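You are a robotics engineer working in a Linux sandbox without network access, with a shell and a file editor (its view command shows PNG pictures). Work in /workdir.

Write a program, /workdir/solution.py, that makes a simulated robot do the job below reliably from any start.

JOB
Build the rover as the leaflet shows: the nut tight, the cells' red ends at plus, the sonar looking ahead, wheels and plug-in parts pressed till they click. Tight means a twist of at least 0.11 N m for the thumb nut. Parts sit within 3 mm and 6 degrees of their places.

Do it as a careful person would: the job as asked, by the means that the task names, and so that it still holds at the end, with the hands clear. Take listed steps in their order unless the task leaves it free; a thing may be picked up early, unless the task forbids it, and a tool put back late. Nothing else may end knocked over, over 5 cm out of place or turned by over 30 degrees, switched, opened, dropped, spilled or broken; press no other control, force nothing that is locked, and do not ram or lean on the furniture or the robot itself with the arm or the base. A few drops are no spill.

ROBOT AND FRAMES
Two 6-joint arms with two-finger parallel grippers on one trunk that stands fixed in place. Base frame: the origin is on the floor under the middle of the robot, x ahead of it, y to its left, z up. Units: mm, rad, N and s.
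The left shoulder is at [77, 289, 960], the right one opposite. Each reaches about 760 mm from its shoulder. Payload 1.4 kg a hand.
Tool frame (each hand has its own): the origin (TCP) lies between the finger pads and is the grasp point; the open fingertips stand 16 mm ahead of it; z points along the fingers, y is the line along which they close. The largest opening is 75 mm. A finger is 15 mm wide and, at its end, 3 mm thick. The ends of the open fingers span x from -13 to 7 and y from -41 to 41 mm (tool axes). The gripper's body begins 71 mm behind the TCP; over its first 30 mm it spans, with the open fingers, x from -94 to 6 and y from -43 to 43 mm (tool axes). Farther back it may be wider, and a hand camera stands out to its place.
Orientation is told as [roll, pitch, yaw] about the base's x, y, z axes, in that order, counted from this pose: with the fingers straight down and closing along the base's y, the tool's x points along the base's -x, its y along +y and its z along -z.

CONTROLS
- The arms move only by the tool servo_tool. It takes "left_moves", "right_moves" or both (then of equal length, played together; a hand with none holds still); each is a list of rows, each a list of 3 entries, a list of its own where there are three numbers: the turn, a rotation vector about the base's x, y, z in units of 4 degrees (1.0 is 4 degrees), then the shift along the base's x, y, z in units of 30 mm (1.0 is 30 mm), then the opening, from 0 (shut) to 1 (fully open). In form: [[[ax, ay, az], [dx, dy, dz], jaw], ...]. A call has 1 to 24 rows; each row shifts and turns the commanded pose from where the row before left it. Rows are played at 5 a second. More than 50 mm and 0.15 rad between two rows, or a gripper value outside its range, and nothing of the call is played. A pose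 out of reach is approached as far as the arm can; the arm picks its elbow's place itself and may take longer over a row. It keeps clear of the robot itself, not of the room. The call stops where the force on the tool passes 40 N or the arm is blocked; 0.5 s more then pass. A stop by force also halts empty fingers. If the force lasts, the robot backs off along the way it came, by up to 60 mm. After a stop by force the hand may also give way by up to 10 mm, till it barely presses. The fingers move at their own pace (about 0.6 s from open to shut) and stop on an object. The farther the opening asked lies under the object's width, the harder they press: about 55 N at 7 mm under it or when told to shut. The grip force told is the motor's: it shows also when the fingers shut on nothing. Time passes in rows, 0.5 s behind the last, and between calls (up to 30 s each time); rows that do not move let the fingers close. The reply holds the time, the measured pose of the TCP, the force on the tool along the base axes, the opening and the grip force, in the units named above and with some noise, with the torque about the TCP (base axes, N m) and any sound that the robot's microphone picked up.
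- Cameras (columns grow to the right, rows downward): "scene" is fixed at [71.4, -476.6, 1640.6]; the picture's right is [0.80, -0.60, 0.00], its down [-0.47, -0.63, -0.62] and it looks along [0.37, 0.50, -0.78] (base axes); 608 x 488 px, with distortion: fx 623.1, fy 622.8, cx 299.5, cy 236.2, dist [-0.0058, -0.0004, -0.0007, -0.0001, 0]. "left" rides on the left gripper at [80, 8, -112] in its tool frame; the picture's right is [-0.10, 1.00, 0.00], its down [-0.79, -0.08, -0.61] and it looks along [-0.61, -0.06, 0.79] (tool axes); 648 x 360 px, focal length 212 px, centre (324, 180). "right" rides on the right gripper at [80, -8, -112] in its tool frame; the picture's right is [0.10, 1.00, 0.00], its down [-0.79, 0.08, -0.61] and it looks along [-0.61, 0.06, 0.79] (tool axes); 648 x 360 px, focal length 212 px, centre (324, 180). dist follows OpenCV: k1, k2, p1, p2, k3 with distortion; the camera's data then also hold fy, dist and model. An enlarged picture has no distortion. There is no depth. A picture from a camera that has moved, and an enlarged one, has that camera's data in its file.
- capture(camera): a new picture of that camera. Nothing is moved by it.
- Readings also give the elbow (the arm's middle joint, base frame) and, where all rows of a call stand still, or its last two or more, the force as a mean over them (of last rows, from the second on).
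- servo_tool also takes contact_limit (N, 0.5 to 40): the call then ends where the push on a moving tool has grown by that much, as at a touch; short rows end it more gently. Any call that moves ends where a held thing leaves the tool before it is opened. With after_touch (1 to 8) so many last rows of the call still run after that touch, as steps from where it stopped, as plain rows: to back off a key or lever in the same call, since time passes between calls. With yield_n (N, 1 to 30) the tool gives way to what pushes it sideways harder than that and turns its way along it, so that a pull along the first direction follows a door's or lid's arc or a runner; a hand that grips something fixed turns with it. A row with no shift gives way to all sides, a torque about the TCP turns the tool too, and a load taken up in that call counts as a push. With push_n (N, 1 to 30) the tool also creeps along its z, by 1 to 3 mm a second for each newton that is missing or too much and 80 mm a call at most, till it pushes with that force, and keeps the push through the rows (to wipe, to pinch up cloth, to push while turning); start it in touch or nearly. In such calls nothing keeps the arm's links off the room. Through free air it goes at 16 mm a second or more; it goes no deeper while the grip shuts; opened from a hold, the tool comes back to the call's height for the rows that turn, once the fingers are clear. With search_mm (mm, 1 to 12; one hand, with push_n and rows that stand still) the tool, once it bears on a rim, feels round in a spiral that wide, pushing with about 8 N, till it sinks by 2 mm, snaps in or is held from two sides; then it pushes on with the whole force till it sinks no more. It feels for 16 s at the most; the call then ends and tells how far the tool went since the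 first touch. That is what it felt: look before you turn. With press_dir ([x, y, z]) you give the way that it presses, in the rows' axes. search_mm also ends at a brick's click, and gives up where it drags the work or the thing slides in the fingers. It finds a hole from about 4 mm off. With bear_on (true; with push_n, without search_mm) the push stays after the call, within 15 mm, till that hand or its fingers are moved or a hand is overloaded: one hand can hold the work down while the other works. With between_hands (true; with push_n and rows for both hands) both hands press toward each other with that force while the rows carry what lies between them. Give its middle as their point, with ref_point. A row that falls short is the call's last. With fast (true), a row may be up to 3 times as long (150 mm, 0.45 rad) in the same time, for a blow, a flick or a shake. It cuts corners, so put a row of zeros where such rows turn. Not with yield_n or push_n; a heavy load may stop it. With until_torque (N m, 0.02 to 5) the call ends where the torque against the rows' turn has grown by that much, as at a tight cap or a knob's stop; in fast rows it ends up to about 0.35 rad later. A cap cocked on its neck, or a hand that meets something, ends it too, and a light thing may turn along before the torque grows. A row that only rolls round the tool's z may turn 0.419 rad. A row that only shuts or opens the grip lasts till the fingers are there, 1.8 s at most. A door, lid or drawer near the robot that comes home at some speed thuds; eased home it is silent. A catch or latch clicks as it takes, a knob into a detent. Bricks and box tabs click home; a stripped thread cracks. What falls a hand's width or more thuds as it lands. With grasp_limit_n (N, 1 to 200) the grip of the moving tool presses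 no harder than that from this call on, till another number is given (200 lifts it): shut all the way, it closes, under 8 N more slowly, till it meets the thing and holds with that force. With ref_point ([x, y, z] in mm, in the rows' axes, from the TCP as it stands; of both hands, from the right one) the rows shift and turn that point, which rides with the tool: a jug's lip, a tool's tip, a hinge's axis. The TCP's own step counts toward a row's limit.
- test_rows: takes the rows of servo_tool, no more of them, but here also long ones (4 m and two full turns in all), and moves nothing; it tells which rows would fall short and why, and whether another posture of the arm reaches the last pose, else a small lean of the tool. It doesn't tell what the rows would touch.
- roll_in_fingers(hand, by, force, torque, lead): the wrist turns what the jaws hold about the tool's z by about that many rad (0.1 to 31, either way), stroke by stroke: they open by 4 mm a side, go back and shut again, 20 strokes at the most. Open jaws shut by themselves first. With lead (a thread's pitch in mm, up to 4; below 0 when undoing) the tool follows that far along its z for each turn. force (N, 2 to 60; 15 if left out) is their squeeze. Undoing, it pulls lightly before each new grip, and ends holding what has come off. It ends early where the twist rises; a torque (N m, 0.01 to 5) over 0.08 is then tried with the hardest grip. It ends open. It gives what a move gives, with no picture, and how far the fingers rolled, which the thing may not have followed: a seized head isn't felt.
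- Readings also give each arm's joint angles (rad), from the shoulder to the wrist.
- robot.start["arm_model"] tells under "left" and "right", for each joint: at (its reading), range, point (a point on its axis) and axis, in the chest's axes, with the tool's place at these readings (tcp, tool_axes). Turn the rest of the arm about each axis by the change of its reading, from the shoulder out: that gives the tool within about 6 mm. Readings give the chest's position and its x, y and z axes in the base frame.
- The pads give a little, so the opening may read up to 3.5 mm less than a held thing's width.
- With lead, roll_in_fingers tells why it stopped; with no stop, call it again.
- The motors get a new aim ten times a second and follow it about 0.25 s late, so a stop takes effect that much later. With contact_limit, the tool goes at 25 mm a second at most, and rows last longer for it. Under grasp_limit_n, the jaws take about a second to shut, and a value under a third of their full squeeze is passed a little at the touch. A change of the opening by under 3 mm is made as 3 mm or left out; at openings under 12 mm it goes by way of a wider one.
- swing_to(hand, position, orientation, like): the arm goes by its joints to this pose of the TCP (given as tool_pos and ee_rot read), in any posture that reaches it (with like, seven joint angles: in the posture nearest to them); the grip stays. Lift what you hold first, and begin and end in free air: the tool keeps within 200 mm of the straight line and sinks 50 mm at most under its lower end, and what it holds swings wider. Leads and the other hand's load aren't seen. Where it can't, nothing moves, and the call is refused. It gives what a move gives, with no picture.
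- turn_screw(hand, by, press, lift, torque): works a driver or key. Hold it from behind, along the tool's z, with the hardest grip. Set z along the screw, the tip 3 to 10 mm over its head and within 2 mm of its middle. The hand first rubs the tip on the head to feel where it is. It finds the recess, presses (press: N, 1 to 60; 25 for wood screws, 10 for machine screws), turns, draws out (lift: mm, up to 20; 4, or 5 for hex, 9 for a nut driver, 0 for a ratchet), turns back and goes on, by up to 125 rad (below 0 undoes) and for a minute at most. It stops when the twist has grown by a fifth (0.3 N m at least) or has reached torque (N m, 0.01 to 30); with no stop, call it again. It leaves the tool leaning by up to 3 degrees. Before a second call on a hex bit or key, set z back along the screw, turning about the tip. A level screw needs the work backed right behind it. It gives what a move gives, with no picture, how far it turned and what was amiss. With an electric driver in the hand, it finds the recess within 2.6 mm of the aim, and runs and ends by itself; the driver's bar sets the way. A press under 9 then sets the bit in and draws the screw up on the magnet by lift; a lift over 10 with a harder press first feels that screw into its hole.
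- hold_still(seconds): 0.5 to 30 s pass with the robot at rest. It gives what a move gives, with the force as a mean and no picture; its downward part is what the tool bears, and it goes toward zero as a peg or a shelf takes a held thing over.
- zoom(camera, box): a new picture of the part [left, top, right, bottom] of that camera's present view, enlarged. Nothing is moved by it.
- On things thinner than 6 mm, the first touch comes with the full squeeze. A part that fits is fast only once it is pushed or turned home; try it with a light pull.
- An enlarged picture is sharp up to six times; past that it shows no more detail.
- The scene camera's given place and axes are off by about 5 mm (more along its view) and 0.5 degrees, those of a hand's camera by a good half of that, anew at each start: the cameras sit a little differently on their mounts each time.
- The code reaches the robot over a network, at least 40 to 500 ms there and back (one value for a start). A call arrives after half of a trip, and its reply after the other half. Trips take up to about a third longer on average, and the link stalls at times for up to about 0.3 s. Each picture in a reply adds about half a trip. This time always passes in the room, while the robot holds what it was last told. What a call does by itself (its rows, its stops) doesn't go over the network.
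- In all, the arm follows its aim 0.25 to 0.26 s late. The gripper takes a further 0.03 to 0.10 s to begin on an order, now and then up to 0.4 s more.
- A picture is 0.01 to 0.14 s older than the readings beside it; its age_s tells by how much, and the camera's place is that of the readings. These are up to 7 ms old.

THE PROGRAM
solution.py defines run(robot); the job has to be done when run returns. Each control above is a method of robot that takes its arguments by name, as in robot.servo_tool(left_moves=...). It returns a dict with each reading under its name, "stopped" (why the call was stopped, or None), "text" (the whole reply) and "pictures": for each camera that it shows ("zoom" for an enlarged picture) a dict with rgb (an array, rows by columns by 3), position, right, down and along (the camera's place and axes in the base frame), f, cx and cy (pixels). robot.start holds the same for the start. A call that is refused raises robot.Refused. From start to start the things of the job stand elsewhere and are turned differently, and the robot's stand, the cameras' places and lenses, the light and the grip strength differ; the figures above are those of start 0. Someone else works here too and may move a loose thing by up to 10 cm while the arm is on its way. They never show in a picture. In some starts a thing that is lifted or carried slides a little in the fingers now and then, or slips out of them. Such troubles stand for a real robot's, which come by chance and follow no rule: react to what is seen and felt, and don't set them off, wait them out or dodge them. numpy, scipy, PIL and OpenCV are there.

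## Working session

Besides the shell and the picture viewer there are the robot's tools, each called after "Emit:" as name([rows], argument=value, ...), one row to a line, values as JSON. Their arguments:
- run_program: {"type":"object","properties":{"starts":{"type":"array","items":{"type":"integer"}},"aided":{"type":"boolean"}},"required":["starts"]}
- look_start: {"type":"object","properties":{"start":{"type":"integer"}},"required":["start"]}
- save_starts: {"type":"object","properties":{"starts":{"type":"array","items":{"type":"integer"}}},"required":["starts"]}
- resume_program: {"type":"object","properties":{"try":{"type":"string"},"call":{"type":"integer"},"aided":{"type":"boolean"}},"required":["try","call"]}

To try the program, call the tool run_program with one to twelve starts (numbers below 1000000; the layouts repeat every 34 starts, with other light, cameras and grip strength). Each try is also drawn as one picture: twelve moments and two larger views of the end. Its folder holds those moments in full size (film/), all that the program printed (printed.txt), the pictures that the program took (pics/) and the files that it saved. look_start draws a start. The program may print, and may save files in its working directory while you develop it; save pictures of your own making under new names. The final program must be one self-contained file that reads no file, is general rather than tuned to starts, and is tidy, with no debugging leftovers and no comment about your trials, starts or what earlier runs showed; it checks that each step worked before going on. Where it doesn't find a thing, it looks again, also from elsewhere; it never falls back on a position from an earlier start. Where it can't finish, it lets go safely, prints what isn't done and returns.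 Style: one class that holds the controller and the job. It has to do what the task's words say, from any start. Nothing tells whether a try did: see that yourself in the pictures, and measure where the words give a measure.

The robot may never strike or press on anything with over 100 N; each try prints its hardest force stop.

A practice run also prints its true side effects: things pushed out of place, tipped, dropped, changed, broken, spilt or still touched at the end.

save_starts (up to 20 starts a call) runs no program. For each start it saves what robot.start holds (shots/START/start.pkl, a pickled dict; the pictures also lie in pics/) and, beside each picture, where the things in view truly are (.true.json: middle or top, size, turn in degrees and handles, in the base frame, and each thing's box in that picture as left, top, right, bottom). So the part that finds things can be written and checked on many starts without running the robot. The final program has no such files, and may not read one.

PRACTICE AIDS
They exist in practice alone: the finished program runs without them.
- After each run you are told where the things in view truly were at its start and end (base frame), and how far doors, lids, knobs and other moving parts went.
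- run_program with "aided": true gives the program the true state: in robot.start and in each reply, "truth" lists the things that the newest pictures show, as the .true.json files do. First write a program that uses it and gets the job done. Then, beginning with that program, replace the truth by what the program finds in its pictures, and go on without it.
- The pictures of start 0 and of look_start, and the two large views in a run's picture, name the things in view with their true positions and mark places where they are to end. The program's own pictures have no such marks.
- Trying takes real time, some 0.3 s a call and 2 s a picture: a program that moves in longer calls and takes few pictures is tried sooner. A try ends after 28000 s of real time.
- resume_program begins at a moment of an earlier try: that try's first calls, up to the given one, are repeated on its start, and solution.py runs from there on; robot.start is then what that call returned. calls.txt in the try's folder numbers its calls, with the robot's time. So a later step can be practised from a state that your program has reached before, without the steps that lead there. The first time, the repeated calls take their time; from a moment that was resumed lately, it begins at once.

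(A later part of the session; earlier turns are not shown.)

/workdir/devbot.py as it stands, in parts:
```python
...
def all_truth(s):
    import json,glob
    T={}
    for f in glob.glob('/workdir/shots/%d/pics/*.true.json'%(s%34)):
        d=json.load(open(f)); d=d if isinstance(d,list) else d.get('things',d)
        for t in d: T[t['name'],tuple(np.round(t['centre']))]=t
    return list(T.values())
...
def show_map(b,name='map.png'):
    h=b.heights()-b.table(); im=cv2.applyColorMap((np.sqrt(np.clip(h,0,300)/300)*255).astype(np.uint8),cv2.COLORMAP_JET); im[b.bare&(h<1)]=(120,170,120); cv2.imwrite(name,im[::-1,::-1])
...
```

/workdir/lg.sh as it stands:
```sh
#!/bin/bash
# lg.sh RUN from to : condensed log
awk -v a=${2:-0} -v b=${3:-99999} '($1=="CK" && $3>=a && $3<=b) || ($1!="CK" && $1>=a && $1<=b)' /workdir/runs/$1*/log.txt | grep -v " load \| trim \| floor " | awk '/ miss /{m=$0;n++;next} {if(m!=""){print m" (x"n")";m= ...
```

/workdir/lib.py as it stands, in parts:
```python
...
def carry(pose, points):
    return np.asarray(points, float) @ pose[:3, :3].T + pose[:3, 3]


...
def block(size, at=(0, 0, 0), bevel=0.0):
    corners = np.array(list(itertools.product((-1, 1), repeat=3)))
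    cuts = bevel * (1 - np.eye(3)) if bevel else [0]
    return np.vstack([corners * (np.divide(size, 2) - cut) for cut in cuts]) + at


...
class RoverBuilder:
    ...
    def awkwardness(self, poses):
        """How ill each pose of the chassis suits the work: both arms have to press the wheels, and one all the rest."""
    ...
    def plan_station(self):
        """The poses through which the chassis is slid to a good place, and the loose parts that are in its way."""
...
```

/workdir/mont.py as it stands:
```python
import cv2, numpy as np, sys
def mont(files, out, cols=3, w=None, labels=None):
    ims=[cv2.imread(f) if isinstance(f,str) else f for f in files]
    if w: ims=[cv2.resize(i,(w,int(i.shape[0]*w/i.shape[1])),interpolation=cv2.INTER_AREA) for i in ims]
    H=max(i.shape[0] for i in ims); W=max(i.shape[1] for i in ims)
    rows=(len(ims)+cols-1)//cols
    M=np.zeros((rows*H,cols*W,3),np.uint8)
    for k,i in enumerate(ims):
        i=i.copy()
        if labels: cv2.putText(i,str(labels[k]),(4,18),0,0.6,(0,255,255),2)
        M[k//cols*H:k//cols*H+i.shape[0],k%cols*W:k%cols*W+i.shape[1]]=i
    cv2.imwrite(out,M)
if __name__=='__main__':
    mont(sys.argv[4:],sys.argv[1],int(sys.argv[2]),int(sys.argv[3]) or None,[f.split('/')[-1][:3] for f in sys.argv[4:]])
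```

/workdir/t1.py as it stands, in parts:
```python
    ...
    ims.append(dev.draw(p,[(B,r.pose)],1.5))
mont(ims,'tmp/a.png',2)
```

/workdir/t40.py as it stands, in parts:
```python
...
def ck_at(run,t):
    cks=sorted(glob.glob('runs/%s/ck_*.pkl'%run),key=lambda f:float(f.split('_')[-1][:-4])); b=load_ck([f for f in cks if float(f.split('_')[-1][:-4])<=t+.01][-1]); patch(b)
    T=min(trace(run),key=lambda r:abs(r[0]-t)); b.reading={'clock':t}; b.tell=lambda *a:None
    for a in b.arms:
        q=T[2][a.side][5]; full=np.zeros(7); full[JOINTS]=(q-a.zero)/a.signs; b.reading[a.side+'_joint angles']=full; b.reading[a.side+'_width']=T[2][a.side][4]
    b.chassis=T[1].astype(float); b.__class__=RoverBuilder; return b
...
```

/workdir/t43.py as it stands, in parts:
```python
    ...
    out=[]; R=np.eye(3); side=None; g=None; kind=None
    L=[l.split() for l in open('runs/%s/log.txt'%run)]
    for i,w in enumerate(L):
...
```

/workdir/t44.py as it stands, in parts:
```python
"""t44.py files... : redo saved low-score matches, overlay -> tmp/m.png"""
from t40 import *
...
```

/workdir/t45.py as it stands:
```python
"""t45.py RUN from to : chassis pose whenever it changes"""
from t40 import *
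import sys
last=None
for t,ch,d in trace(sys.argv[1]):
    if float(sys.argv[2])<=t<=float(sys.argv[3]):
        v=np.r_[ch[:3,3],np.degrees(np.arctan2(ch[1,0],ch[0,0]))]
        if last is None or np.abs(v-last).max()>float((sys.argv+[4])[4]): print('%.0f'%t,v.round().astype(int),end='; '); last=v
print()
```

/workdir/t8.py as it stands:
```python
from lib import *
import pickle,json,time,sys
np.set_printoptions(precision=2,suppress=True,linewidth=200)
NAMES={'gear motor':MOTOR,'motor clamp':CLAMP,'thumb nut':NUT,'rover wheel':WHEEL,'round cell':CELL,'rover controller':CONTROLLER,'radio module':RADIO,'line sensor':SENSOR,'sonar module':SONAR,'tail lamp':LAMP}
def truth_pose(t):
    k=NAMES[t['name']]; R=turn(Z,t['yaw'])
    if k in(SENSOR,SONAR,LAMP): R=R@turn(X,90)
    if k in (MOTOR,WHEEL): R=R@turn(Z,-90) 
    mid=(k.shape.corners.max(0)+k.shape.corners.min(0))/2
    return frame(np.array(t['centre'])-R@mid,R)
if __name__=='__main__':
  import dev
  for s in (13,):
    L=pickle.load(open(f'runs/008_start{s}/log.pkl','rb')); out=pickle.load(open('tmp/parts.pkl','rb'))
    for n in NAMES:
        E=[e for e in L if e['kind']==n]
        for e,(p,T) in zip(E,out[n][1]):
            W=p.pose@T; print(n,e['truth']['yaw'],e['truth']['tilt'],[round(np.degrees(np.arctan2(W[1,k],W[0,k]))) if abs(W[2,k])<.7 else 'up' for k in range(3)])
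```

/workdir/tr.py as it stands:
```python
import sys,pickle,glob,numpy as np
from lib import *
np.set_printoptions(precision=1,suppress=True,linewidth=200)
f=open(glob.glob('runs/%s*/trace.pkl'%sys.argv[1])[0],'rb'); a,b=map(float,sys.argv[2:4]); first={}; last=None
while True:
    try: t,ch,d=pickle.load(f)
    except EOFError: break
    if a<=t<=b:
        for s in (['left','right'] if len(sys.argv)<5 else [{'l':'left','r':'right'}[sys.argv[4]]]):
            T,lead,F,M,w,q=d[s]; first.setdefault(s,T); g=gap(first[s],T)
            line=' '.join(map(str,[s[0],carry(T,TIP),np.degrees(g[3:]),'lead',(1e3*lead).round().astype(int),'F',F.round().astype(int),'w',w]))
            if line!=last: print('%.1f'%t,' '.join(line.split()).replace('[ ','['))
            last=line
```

View /workdir/runs/065_start7/film.png

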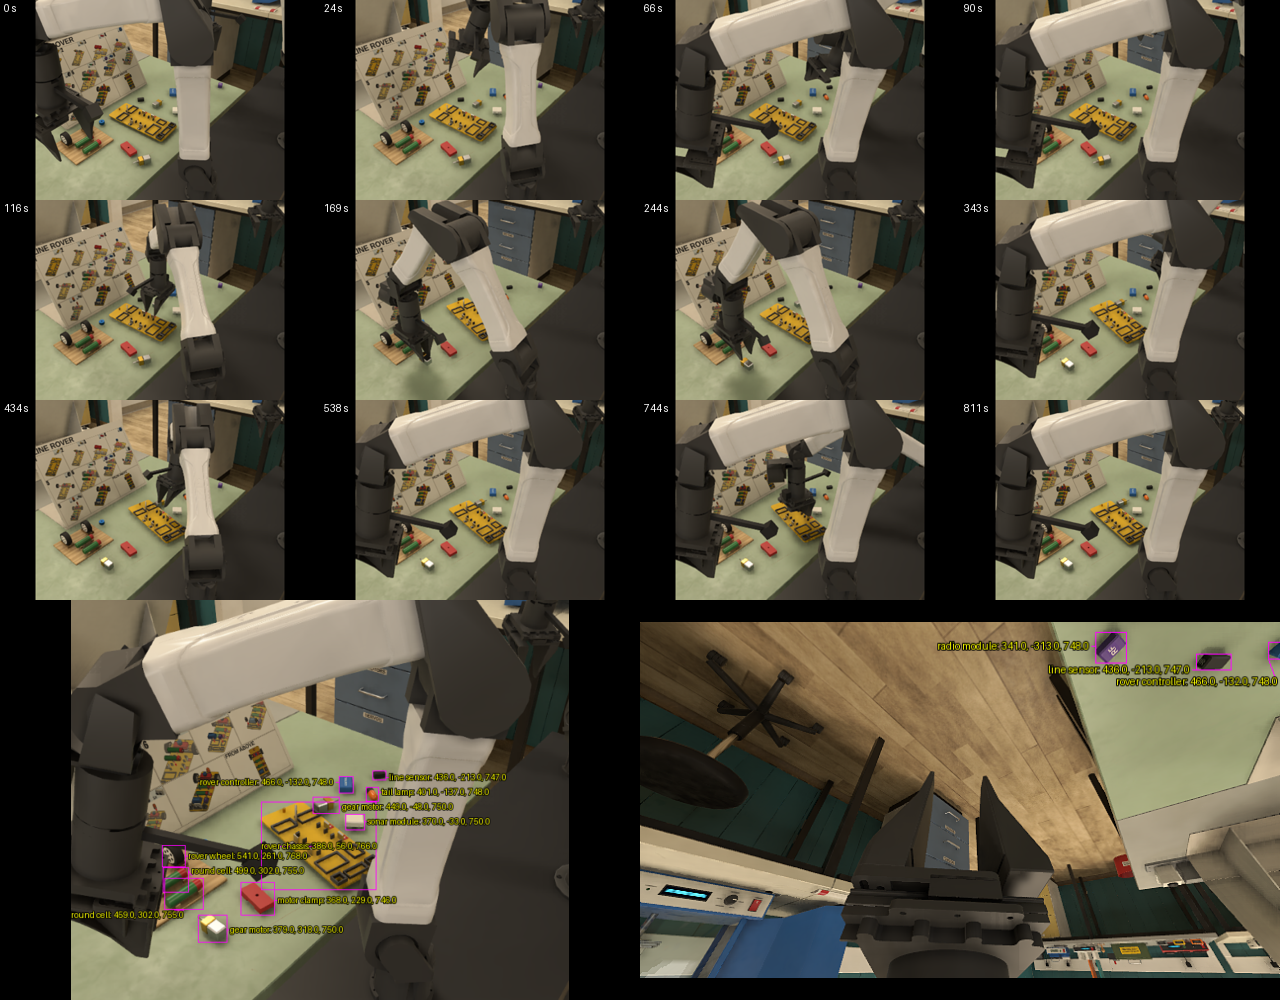

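```bash
cd /workdir; ./lg.sh 065_start10 100 700 | grep -v " colour " | head -40; ./lg.sh 065_start12 0 1500 | grep -v " colour \| clue \| twist \| inspect thumb" | grep -B6 -A1 "setback\|halted\|cramped" | head -60
```

```text
 105.9 clue gear motor 0.50 [299. 205. 749.] [-0. -0. 1.]
 105.9 clue line sensor 0.81 [328. -142. 747.] [0. 1. -0.]
 105.9 clue gear motor 0.51 [299. 205. 749.] [-0. -0. 1.]
 105.9 clue motor clamp 0.89 [670. 381. 747.] [-0. -0.01 1. ]
 113.9 clue gear motor 0.62 [299. 203. 750.] [-0. -0. 1.]
 113.9 clue gear motor 0.17 [460. 679. 751.] [-0. 0. 1.]
CK 91 114 find the gear motor
 122.8 clue gear motor 0.72 [300. 206. 752.] [0. 0. 1.]
 127.9 clue gear motor 0.76 [299. 205. 752.] [0.01 0.01 1. ]
CK 101 128 bring the chassis within reach
 127.9 station [390. 90.] -89.99999999999977 []
CK 115 153 mount the gear motor
 152.8 plan gear motor left SEAT [0. 0.] 20.0
 160.9 part gear motor 0.56 700 [-0.2 -1.4 -0.2 -0.1 -0. -0. ] sw 0.02
 167.7 part gear motor 0.63 700 [-0.2 0.7 0.1 -0. -0. -0.1] sw 0.03
 171.1 grip 20.0 19.2 [-0.1 0. 0. 0. -0. 0. ]
 197.6 miss [-0.2 0.3 -5.3 -0.5 1. -0.5] (x5)
 197.6 force [-1.9 1.3 5.4] [393.54 87.9 ]
 207.1 inspect gear motor 0.68 700 [-0.2 0.1 -0.1 -0. 0.1 -0. ] loose [-0.3 0.1 0.1] sw 0.07 d 182
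CK 145 207 mount the gear motor
 207.1 plan gear motor left SEAT [6. 6.] 20.0
 211.2 part gear motor 0.48 700 [2.2 0.8 -0.1 -0.1 -0.1 0.2] sw 0.05
 218.2 part gear motor 0.64 681 [-2.3 -1.9 -0.3 -0. -0.1 -0.5] sw 0.04
 223.5 grip 20.0 19.3 [0.5 0. 2.3 -0. 0.5 0. ]
 252.4 miss [-0.9 0.4 -6.1 -0.7 0.5 0.5] (x6)
 252.4 force [-0.6 0.5 4.1] [393.91 88.85]
 261.5 inspect gear motor 0.71 690 [0.3 0. 0.5 0.4 -0.5 -0. ] loose [0.6 0. 0.9] sw 0.02 d 182
CK 177 262 mount the motor clamp
 261.5 plan motor clamp left [351. 219.] [42. 42.] 27.0
 270.2 part motor clamp 0.82 545 [78.3 26.5 1.4 -0. -0.3 -0.9] sw 0.06
 273.0 halted stopped in row 7 (left hand): the force on the tool passed its limit at 40 N (the readings are from after the stop);
 276.8 setback stopped in row 7 (left hand): the force on the tool passed its limit at 40 N (the readings are from after the stop)
 276.8 recover
CK 190 287 mount the motor clamp
 287.3 setback the motor clamp cannot be taken as it was seen to lie
 287.3 recover
CK 194 301 find the motor clamp
 312.3 clue motor clamp 0.93 [745. 406. 749.] [0. 0. 1.]
CK 200 312 bring the chassis within reach
 312.3 station [393.36 88.54] -89.9125267246227 []
CK 0 0 find the parts
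 61.3 setback the chassis is nowhere to be seen
CK 35 61 find the parts
--
 365.1 grip 20.0 18.9 [-7.5 0. 2.3 0. -1.5 -0. ]
 389.1 part gear motor 0.69 631 [1.1 -0.3 0.4 0.5 -0.3 0.3] sw 0.09
 389.1 plan gear motor left SEAT [12. 12.] 20.0
 403.2 part gear motor 0.66 700 [-0.4 -3. 0.2 0.2 -0.1 -0.1] sw 0.05
 410.8 part gear motor 0.66 629 [-0.4 0. 0. 0.2 -0.1 -0.1] sw 0.05
 414.8 grip 20.0 19.2 [0.3 0. 0.5 -0. -0.3 0. ]
 426.2 setback the chassis is not where it was
 426.2 recover
--
 773.2 part thumb nut 0.78 179 [-0.2 -1.4 -1.3 -0. 0.1 0.1] sw -0.05
 781.8 part thumb nut 0.66 180 [-0.2 0.5 -1.3 0.3 0.3 -0.4] sw -0.03
 785.2 grip 19.6 18.6 [-0.2 0. 0.1 -0. 0.4 0. ]
 814.1 miss [0.6 -0.3 -7.5 -0.4 0.9 -0.4] (x6)
 814.1 force [0.3 -1.1 6.2] [413.67 72.06]
CK 440 821 tighten the thumb nut
1079.5 halted the arm did not get where it was sent [array([-1.64, 2. , 2.37])]
1085.5 setback the arm did not get where it was sent
1085.5 recover
1088.2 cramped
1088.2 setback the arm would come too near the robot itself
1088.2 recover
1091.2 cramped
1091.2 setback the arm would come too near the robot itself
1091.2 recover
1093.9 cramped
1093.9 setback the arm would come too near the robot itself
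1093.9 recover
1096.6 cramped
1096.6 setback the arm would come too near the robot itself
1096.6 recover
1099.6 cramped
1099.6 setback the arm would come too near the robot itself
1099.6 recover
1102.3 cramped
1102.3 setback the arm would come too near the robot itself
1102.3 recover
1105.0 cramped
1105.0 setback the arm would come too near the robot itself
1105.0 recover
1109.7 cramped
1109.7 setback the arm would come too near the robot itself
```

```bash
cd /workdir; ./lg.sh 065_start12 821 1090 | grep "twist\|inspect" | cut -c1-80 | tail -12; python3 tr.py 065_start12 1050 1092 | cut -c1-125 | tail -42; cat runs/065_start12/texts.txt | cut -c1-220 | head; OMP_NUM_THREADS=1 python3 t45.py 065_start12 0 1100
```

```text
 967.6 twist False 6 0.01 19.2 
 974.9 inspect thumb nut 0.90 179 [1. 0.1 2.1 0.2 0.4 -0. ] loose [1.9 0.2 0.8] 
 984.8 twist False 6 0.02 19.2 
 992.1 inspect thumb nut 0.82 178 [0.9 0.1 1.9 0. 0.4 0.1] loose [2. 0.2 0.2] sw
1002.1 twist False 6 0.05 19.2 
1009.7 inspect thumb nut 0.89 177 [1.2 0.1 1.4 -0. 0.1 -0.1] loose [1.9 0.1 0.2]
1026.7 twist False 6 0.03 19.2 
1034.0 inspect thumb nut 0.91 178 [1.1 0.1 1.3 0.6 0.2 -0.2] loose [1.7 0.2 0.3]
1044.2 twist False 6 0.03 19.2 
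1051.5 inspect thumb nut 0.90 178 [1.1 0.1 1.3 0.2 0.4 -0. ] loose [1.8 0.1 0.2]
1067.2 twist False 6 0.33 33.6 
1073.9 inspect thumb nut 0.93 180 [0.9 0.2 1.7 0. 0.2 0.3] loose [1.8 0.3 0.6] s
1051.5 l [494.7 70. 795.2] [0. -0. -0.] lead [7 24 -4 18 7 -16] F [-2 1 0] w 38.1
1051.5 r [310.1 72.7 755.7] [0. -0. 0.] lead [-2 77 44 103 -22 11] F [-1 -1 16] w 0.0
1051.5 l [494.7 70. 795.2] [0. -0. -0.] lead [7 24 -4 18 7 -16] F [-2 1 0] w 38.1
1051.5 r [310.1 72.7 755.7] [0. -0. 0.] lead [-2 77 44 103 -22 11] F [-1 -1 16] w 0.0
1054.4 l [493.1 73. 792.1] [0.9 0.4 0.6] lead [7 21 5 6 9 7] F [-2 1 0] w 38.1
1054.4 r [310.2 72.9 755.8] [0. -0. 0.] lead [-2 77 44 104 -22 11] F [-1 -2 15] w 0.0
1056.6 l [492.1 74.2 790.9] [1.3 0.6 0.6] lead [7 21 7 5 6 3] F [-2 0 1] w 38.1
1056.6 r [310.2 72.9 755.8] [0. -0. 0.] lead [-2 77 44 104 -22 11] F [-1 -1 16] w 0.0
1063.5 l [489.6 77.7 785.6] [2.1 1.6 0.7] lead [5 -2 29 -16 2 2] F [0 0 1] w 22.7
1063.5 r [310.2 72.9 755.8] [0. -0. 0.] lead [-2 77 44 104 -22 11] F [-1 -1 15] w 0.0
1067.2 l [485.8 67.4 785.6] [-1.3 0.3 -57.8] lead [13 -27 8 4 27 42] F [3 -5 0] w 33.6
1067.2 r [308.1 75.1 755.8] [0.6 0.6 0.4] lead [-2 76 44 108 -38 11] F [-1 -1 18] w 0.0
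1068.9 l [489.6 72.4 786.3] [-0.2 0.4 -59.3] lead [6 -27 8 2 9 9] F [1 -2 -1] w 38.1
1068.9 r [308.4 74.9 755.8] [0.6 0.5 0.4] lead [-2 76 44 108 -36 11] F [-2 -2 17] w 0.0
1070.0 l [489.1 72.2 785.3] [-0.2 0.5 -59.3] lead [7 -29 8 2 9 9] F [0 0 1] w 38.1
1070.0 r [308.4 74.9 755.8] [0.6 0.5 0.4] lead [-2 76 44 108 -36 11] F [-2 -1 15] w 0.0
1073.9 l [494.5 72.4 796. ] [0.1 0.1 0.2] lead [4 38 -27 25 7 -16] F [-3 2 0] w 38.1
1073.9 r [307.6 75.4 755.8] [0.6 0.5 0.5] lead [-4 76 44 108 -36 11] F [-2 -1 15] w 0.0
1073.9 l [494.5 72.4 796. ] [0.1 0.1 0.2] lead [4 38 -27 25 7 -16] F [-3 2 0] w 38.1
1073.9 r [307.6 75.4 755.8] [0.6 0.5 0.5] lead [-4 76 44 108 -36 11] F [-2 -1 15] w 0.0
1076.2 l [492.9 73.2 800.8] [0.4 0.7 0.5] lead [4 6 -15 14 7 -9] F [-2 2 0] w 38.1
1076.2 r [307.6 75.4 755.8] [0.6 0.5 0.5] lead [-4 76 44 108 -36 11] F [-2 -1 15] w 0.0
1077.4 l [492.5 73.5 800.8] [0.5 0.8 0.5] lead [4 6 -15 12 7 -9] F [-1 1 0] w 38.1
1077.4 r [307.6 75.4 755.8] [0.6 0.5 0.5] lead [-4 76 44 108 -36 11] F [-2 0 15] w 0.0
1079.5 l [481.9 71.6 784.6] [2.5 3. -4.2] lead [-11 84 -106 66 -23 8] F [-2 2 2] w 38.4
1079.5 r [307.6 75.4 755.8] [0.6 0.5 0.5] lead [-4 76 44 108 -36 11] F [-1 0 15] w 0.0
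1081.0 l [478.4 69. 796.3] [2.2 3.9 -4.5] lead [-7 47 15 -30 -11 6] F [1 0 0] w 38.4
1081.0 r [307.6 75.4 755.8] [0.6 0.5 0.5] lead [-4 76 44 108 -36 11] F [-1 0 16] w 0.0
1082.1 l [478.2 70.1 793.6] [2.4 3.9 -4.7] lead [-7 68 -39 2 -15 3] F [1 0 0] w 38.4
1082.1 r [307.6 75.4 755.8] [0.6 0.5 0.5] lead [-4 76 44 108 -36 11] F [-2 -1 15] w 0.0
1083.3 l [477.8 70.5 794.3] [2.4 3.8 -4.9] lead [-7 89 -78 22 -15 -1] F [0 0 -1] w 38.4
1083.3 r [307.6 75.4 755.8] [0.6 0.5 0.5] lead [-4 76 44 108 -36 11] F [-2 0 14] w 0.0
1084.4 l [477.2 70.8 795.2] [2.5 3.9 -4.9] lead [-7 87 -71 14 -15 -1] F [2 0 -1] w 38.4
1084.4 r [307.6 75.4 755.8] [0.6 0.5 0.5] lead [-4 76 44 108 -36 11] F [-1 1 13] w 0.0
1085.5 l [478.6 71.7 795. ] [2.5 3.7 -4.8] lead [-2 -4 6 1 -4 0] F [0 1 0] w 38.4
1085.5 r [307.6 75.4 755.8] [0.6 0.5 0.5] lead [-4 76 44 108 -36 11] F [-2 0 16] w 0.0
1088.2 l [479.2 71.3 795.7] [2.5 3.7 -4.7] lead [0 -10 23 -12 0 2] F [-1 0 0] w 38.1
1088.2 r [310.6 77.6 759.8] [1.2 -0.1 0.5] lead [2 7 2 5 2 3] F [1 -1 5] w 0.0
1091.2 l [481.1 70.1 797.4] [2.3 3.3 -4.7] lead [0 -4 19 -5 0 0] F [0 2 1] w 38.1
1091.2 r [310.3 77.2 759.6] [1.1 -0.1 0.5] lead [0 0 0 -2 0 0] F [0 0 2] w 0.0
1081.0 left hand out of reach, approached as far as the arm can: row 2 (row 2: joint 4 at its end (1 is at the shoulder); short by 9.0 mm and 0.0 rad)
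1082.1 left hand out of reach, approached as far as the arm can: row 1 (row 1: joint 4 at its end (1 is at the shoulder); short by 8.0 mm and 0.0 rad)
1083.3 left hand out of reach, approached as far as the arm can: row 1 (row 1: joint 4 at its end (1 is at the shoulder); short by 8.0 mm and 0.0 rad)
1084.4 left hand out of reach, approached as far as the arm can: row 1 (row 1: joint 4 at its end (1 is at the shoulder); short by 7.0 mm and 0.0 rad)
1109.7 left hand out of reach, approached as far as the arm can: row 4 (row 4: the arm would meet the other arm; short by 10.0 mm and 0.017 rad)
1 [0 0 0 0]; 109 [513  46 743 -99]; 127 [489  59 743 -95]; 321 [424  69 743 -90]; 461 [ 431   41  743 -104]; 534 [420  67 743 -91]; 759 [413  71 744 -90]; 851 [418  75 743 -90]; 1076 [421  67 744 -96]; 
```

```bash
cd /workdir && ./lg.sh 065_start12 0 830 | grep "station\|CK\|plan" | cut -c1-100; OMP_NUM_THREADS=1 python3 - <<'E'
from t40 import *
ims=[]
for run,t in (('065_start12',230),('065_start4',125),('065_start8',130),('065_start6',140)):
    cks=sorted(float(f.split('_')[-1][:-4]) for f in glob.glob('runs/%s/ck_*'%run))
    t=[float(l.split()[2]) for l in open('runs/%s/log.txt'%run) if l.startswith('CK') and 'bring' in l][0]+1
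    b=ck_at(run,t); show_map(b,'tmp/a.png'); im=cv2.imread('tmp/a.png')[100:440,150:650].copy(); cv2.putText(im,run,(4,16),0,.55,(255,255,255),2)
    path,w=b.plan_station(); print(run,b.chassis[:2,3].round(),path[-1][:2,3].round(),b.awkwardness(path[-1][None]),[p.kind.name for p in w])
    c=carry(path[-1],block((100,245,1)))[:,:2]; uv=np.c_[799-(c[:,1]+800)/2-150,499-c[:,0]/2-100].astype(np.int32); cv2.polylines(im,[cv2.convexHull(uv)],True,(255,255,255))
    ims.append(im)
cv2.imwrite('tmp/m.png',np.vstack([np.hstack(ims[:2]),np.hstack(ims[2:])]))
E
```

```text
CK 0 0 find the parts
CK 35 61 find the parts
CK 148 241 bring the chassis within reach
 241.1 station [420. 70.] -90.00000000000001 ['gear motor']
CK 187 323 mount the gear motor
 323.2 plan gear motor right [347. 223.] [30. 30.] 20.0
 389.1 plan gear motor left SEAT [12. 12.] 20.0
CK 253 457 bring the chassis within reach
 457.2 station [420. 70.] -89.99999999999996 ['gear motor']
CK 291 537 mount the gear motor
 536.6 plan gear motor left SEAT [12. 12.] 20.0
CK 320 590 mount the gear motor
 590.3 plan gear motor right [347. 223.] [30. 30.] 20.0
 642.0 plan gear motor left SEAT [6. 6.] 20.0
CK 378 708 mount the motor clamp
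 707.5 plan motor clamp left SEAT [6. 6.] 27.0
CK 411 767 mount the thumb nut
 766.9 plan thumb nut left SEAT [0. 0.] 19.6
CK 440 821 tighten the thumb nut
065_start12 [488.  58.] [420.  70.] [10.74] ['gear motor']
065_start4 [442.  57.] [430.  50.] [14.34] []
065_start8 [421. -41.] [ 390. -120.] [4.95] ['line sensor', 'tail lamp']
065_start6 [404. -11.] [380.  90.] [2.72] ['wheel', 'gear motor', 'thumb nut']
```

View /workdir/tmp/m.png

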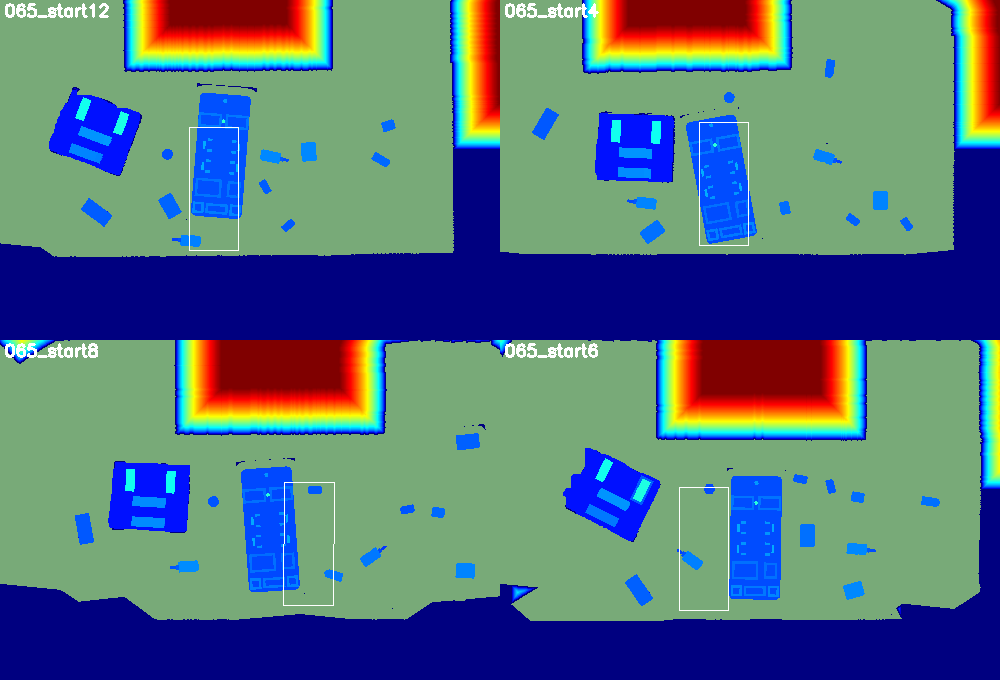

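```bash
cd /workdir; ./lg.sh 065_start8 880 1200 | grep -v " colour " | cut -c1-110 | head -42; ./lg.sh 065_start4 100 3000 | grep  "station\|setback\|heard\|halted" | cut -c1-110 | head -20
```

```text
 880.0 twist True 15 0.09 18.5 
 891.3 inspect thumb nut 0.92 177 [-0.8 -0.1 -0.8 0.1 0.3 -0.2] loose [-1.4 -0.3 -1.7] sw 0.02 d 153
 918.5 twist True 15 0.07 18.5 
 930.1 inspect thumb nut 0.92 177 [-0.8 -0.2 -1.2 -0.1 0.3 0.1] loose [-1.5 -0.4 -2.2] sw 0.04 d 155
 959.0 twist True 15 0.09 18.5 
 970.5 inspect thumb nut 0.93 177 [-0.9 -0.2 -1.6 -0.1 0.4 -0.3] loose [-1.7 -0.3 -2.8] sw 0.06 d 154
 989.8 twist True 10 0.3 18.5 
1004.9 inspect thumb nut 0.94 177 [-0.9 -0.2 -2.1 -0.3 1. -0.4] loose [-1.4 -0.3 -3.1] sw 0.04 d 193
CK 532 1005 mount the wheel
1004.9 plan wheel left SEAT [0. 0.] 43.0
1016.5 part wheel 0.49 534 [-3.1 -7.5 1.7 0.6 -0. 1.1] sw 0.36
1025.9 part wheel 0.18 493 [1.6 0.2 0.6 0. -0. 1.3] sw 0.12
1028.8 grip 43.0 42.0 [0.6 0. 2.1 0. 0.4 -0. ]
1031.2 slid 0.93 [0.3 4.2 4.9 -0.3 -0. -0.8]
1038.6 miss [-4.6 8.9 5.4 -0.5 -0.7 -0.3] (x3)
1045.5 slid 0.93 [-0.3 -2.2 1.5 -0.7 0. 0.2]
1060.8 miss [9.6 0.1 1.3 -0. -0.8 -1.8] (x7)
1060.8 force [-2.63 4.14 -0.06] [377.49 -119.29]
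1067.2 inspect wheel 0.93 473 [-2.2 0.2 0.3 -0. -0.1 -1.6] loose [-2.5 0.2 0.8] sw 0.02 d 178
CK 572 1067 mount the wheel
1067.2 plan wheel left [353. 7.] [6. 6.] 16.0
1073.5 part wheel 0.35 239 [-5.6 -3. -0.2 -0.2 -0. 5.5] sw -0.03
1073.5 setback the wheel is not where it was
1073.5 recover
CK 582 1089 find the wheel
1099.4 clue wheel 0.36 [518. 242. 764.] [0. 0. 1.]
1099.4 clue wheel 0.28 [519. 260. 752.] [1. 0. 0.01]
1114.1 clue wheel 0.06 [462. -118. 782.] [-0.07 -0.33 0.94]
1114.1 clue wheel 0.49 [319. -150. 782.] [-0.1 0.26 0.96]
1132.5 clue wheel 0.30 [500. 253. 767.] [-0.01 -0. 1. ]
1132.5 clue wheel 0.38 [514. 258. 761.] [1. -0. -0.]
1139.3 clue wheel 0.49 [418. -102. 782.] [0.08 -0.35 0.93]
1139.3 clue wheel 0.12 [451. -122. 779.] [-0.02 0.03 1. ]
1149.3 clue wheel 0.54 [228. 211. 763.] [-0. 0. 1.]
1149.3 clue wheel 0.08 [220. 191. 750.] [1. 0. -0.]
1149.3 clue wheel 0.22 [514. 255. 763.] [0. -0. 1.]
1149.3 clue wheel 0.24 [523. 254. 749.] [1. -0. -0.]
1155.9 clue wheel 0.34 [519. 247. 771.] [-0. -0. 1.]
1155.9 clue wheel 0.42 [513. 256. 755.] [1. -0. -0.]
1166.9 clue wheel 0.31 [527. 238. 762.] [-0. -0. 1.]
1166.9 clue wheel 0.15 [512. 262. 750.] [1. -0. -0.]
1172.8 clue wheel 0.45 [279. 192. 762.] [0. -0. 1.]
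 124.0 station [430. 50.] -89.99999999999999 []
 363.8 setback there is no room to turn the nut
 369.9 setback there is no room to turn the nut
 376.1 station [430. -80.] -90.00000000000018 ['radio']
 446.4 setback there is no room to turn the nut
1370.7 station [430. -80.] -90.00000000000006 []
1501.5 setback the wheel is not where it was
1663.6 setback a wheel is nowhere to be seen
1766.3 setback the wheel is not where it was
1957.9 setback a wheel is nowhere to be seen
2057.3 station [420. -80.] -90.00000000000054 ['wheel']
2115.9 setback the chassis is not where it was
2135.2 station [430. -100.] 70.0 ['line sensor', 'wheel']
2195.2 heard thud
2210.6 setback the chassis is not where it was
2227.3 station [503.24 -373.55] 30.080137950070746 []
2227.3 setback the wheel cannot be taken as it was seen to lie
2312.6 setback the wheel is not where it was
2463.6 setback a wheel is nowhere to be seen
2611.4 setback a wheel is nowhere to be seen
```

```bash
cd /workdir && python3 mont.py tmp/m.png 3 520 runs/065_start8/v1016_part.jpg runs/065_start8/v1025_part.jpg runs/065_start8/v1073_part.jpg runs/065_start4/v1501_part.jpg $(ls runs/065_start4/v14[0-4]*_part.jpg | head -2); python3 tr.py 065_start8 1004 1040 l | cut -c1-120;  ./lg.sh 065_start4 1370 1502 | cut -c1-100; python3 - <<'E'
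from devbot import *
for s in (8,4): print([(t['name'],t['centre'],t['yaw']) for t in all_truth(s) if 'wheel' in t['name']])
E
```

```text
1004.9 l [272.5 -120.9 797.4] [0. 0. 0.] lead [5 -33 -15 17 -10 6] F [0 0 -1] w 0.0
1006.6 l [271.9 -119.8 798.5] [0.3 0.1 0. ] lead [5 -31 -13 8 -10 6] F [-1 0 -2] w 0.0
1011.9 l [272. -120. 799.] [0.3 0.1 0. ] lead [5 -31 -11 6 -10 6] F [0 0 -1] w 0.0
1012.9 l [272.2 -120.4 799.7] [0.2 0.1 -0. ] lead [5 -30 -10 6 -10 6] F [0 -1 -1] w 0.0
1016.5 l [515.5 162.4 794.5] [13.1 7. -2.6] lead [-3 31 -27 15 -9 12] F [-3 2 0] w 54.9
1019.6 l [511.7 151.6 794.6] [13.5 7.4 -2.2] lead [-6 26 -18 8 16 -10] F [-3 2 0] w 54.9
1021.8 l [513.8 151.7 764.3] [13.5 7. -2.1] lead [-6 27 5 -6 12 -10] F [0 0 1] w 54.9
1023.8 l [512.8 151.3 762.9] [13.5 7.2 -2.2] lead [-5 27 3 4 9 -10] F [-2 1 0] w 54.9
1025.9 l [513.7 150.9 762.3] [13.4 7. -2.2] lead [-5 28 3 5 9 -10] F [-2 0 1] w 54.9
1028.8 l [513. 151.6 762.5] [13.6 7.1 -2.2] lead [-5 28 3 1 7 -10] F [-2 1 2] w 42.0
1031.2 l [510.9 152.4 797.9] [13.9 7.9 -2.4] lead [4 -37 -8 2 7 5] F [0 0 -1] w 42.0
1032.9 l [511.9 153. 798.8] [13.8 7.7 -2.3] lead [2 -35 -8 4 7 5] F [1 -1 -1] w 42.0
1035.7 l [443.5 -43.7 786. ] [12.5 -6.8 3.1] lead [5 29 -30 1 17 -8] F [-3 3 0] w 42.0
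1038.6 l [455.8 -42.6 763.2] [12.6 -7.2 4.1] lead [5 29 -29 5 17 8] F [-4 3 0] w 42.0
1038.6 l [456. -42.7 763.4] [12.5 -7.2 4.1] lead [5 29 -29 5 17 8] F [-4 3 0] w 42.0
1370.7 inspect thumb nut 0.94 174 [-0.8 -0.1 -1.5 0.1 0.8 -0.3] loose [-1.5 -0.3 -2.8] sw 0.07 d 176
CK 786 1371 bring the chassis within reach
1370.7 station [430. -80.] -90.00000000000006 []
CK 801 1398 mount the wheel
1397.7 plan wheel left SEAT [0. 0.] 43.0
1409.7 part wheel 0.46 504 [0.2 -3. 1.3 0.2 -0. 2.6] sw 0.31
1418.2 part wheel 0.35 498 [-0.3 -1.2 1.2 0.2 0. 2.4] sw 0.17
1421.3 grip 43.0 42.8 [-1.7 0. 1.7 -0. -1. 0. ]
1423.6 slid 0.89 [-0.1 2.4 4.4 0.3 0. -2.5]
1434.8 miss [-7.1 6.3 2.4 -0.8 0. 0.3] (x5)
1441.0 slid 0.91 [-0.2 0.4 0.5 -0.5 -0. 1.6]
1456.4 miss [-0.1 -2.1 0.4 -4.6 -3.6 -0.1] (x9)
1456.4 force [-0.52 1.55 0.57] [430.74 -83.37]
1464.7 miss [-5.2 6.6 4. -0.7 -0.6 -0.2] (x3)
1470.7 slid 0.91 [0.2 -0.6 -0.7 0.1 0. 1.2]
1489.3 miss [7.6 -0.7 0.9 0.1 3.2 -3.2] (x9)
1489.3 force [-2.85 3.8 0.35] [431.71 -84.29]
1495.1 inspect wheel 0.92 405 [-5. -0.3 -0.2 0.1 -8.9 -2.4] loose [-4.7 -0.3 -0.6] sw 0.05 d 162
CK 876 1495 mount the wheel
1495.1 plan wheel left [393. 49.] [6. 6.] 16.0
1501.5 part wheel 0.29 228 [-3.4 0.4 -0.3 0.1 -0. 6.6] sw -0.07
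1501.5 setback the wheel is not where it was
1501.5 recover
[('rover wheel', [519.0, 235.0, 768.0], 177.0), ('rover wheel', [515.0, 155.0, 768.0], 177.0)]
[('rover wheel', [538.0, 265.0, 768.0], 178.0), ('rover wheel', [535.0, 185.0, 768.0], 178.0)]
```

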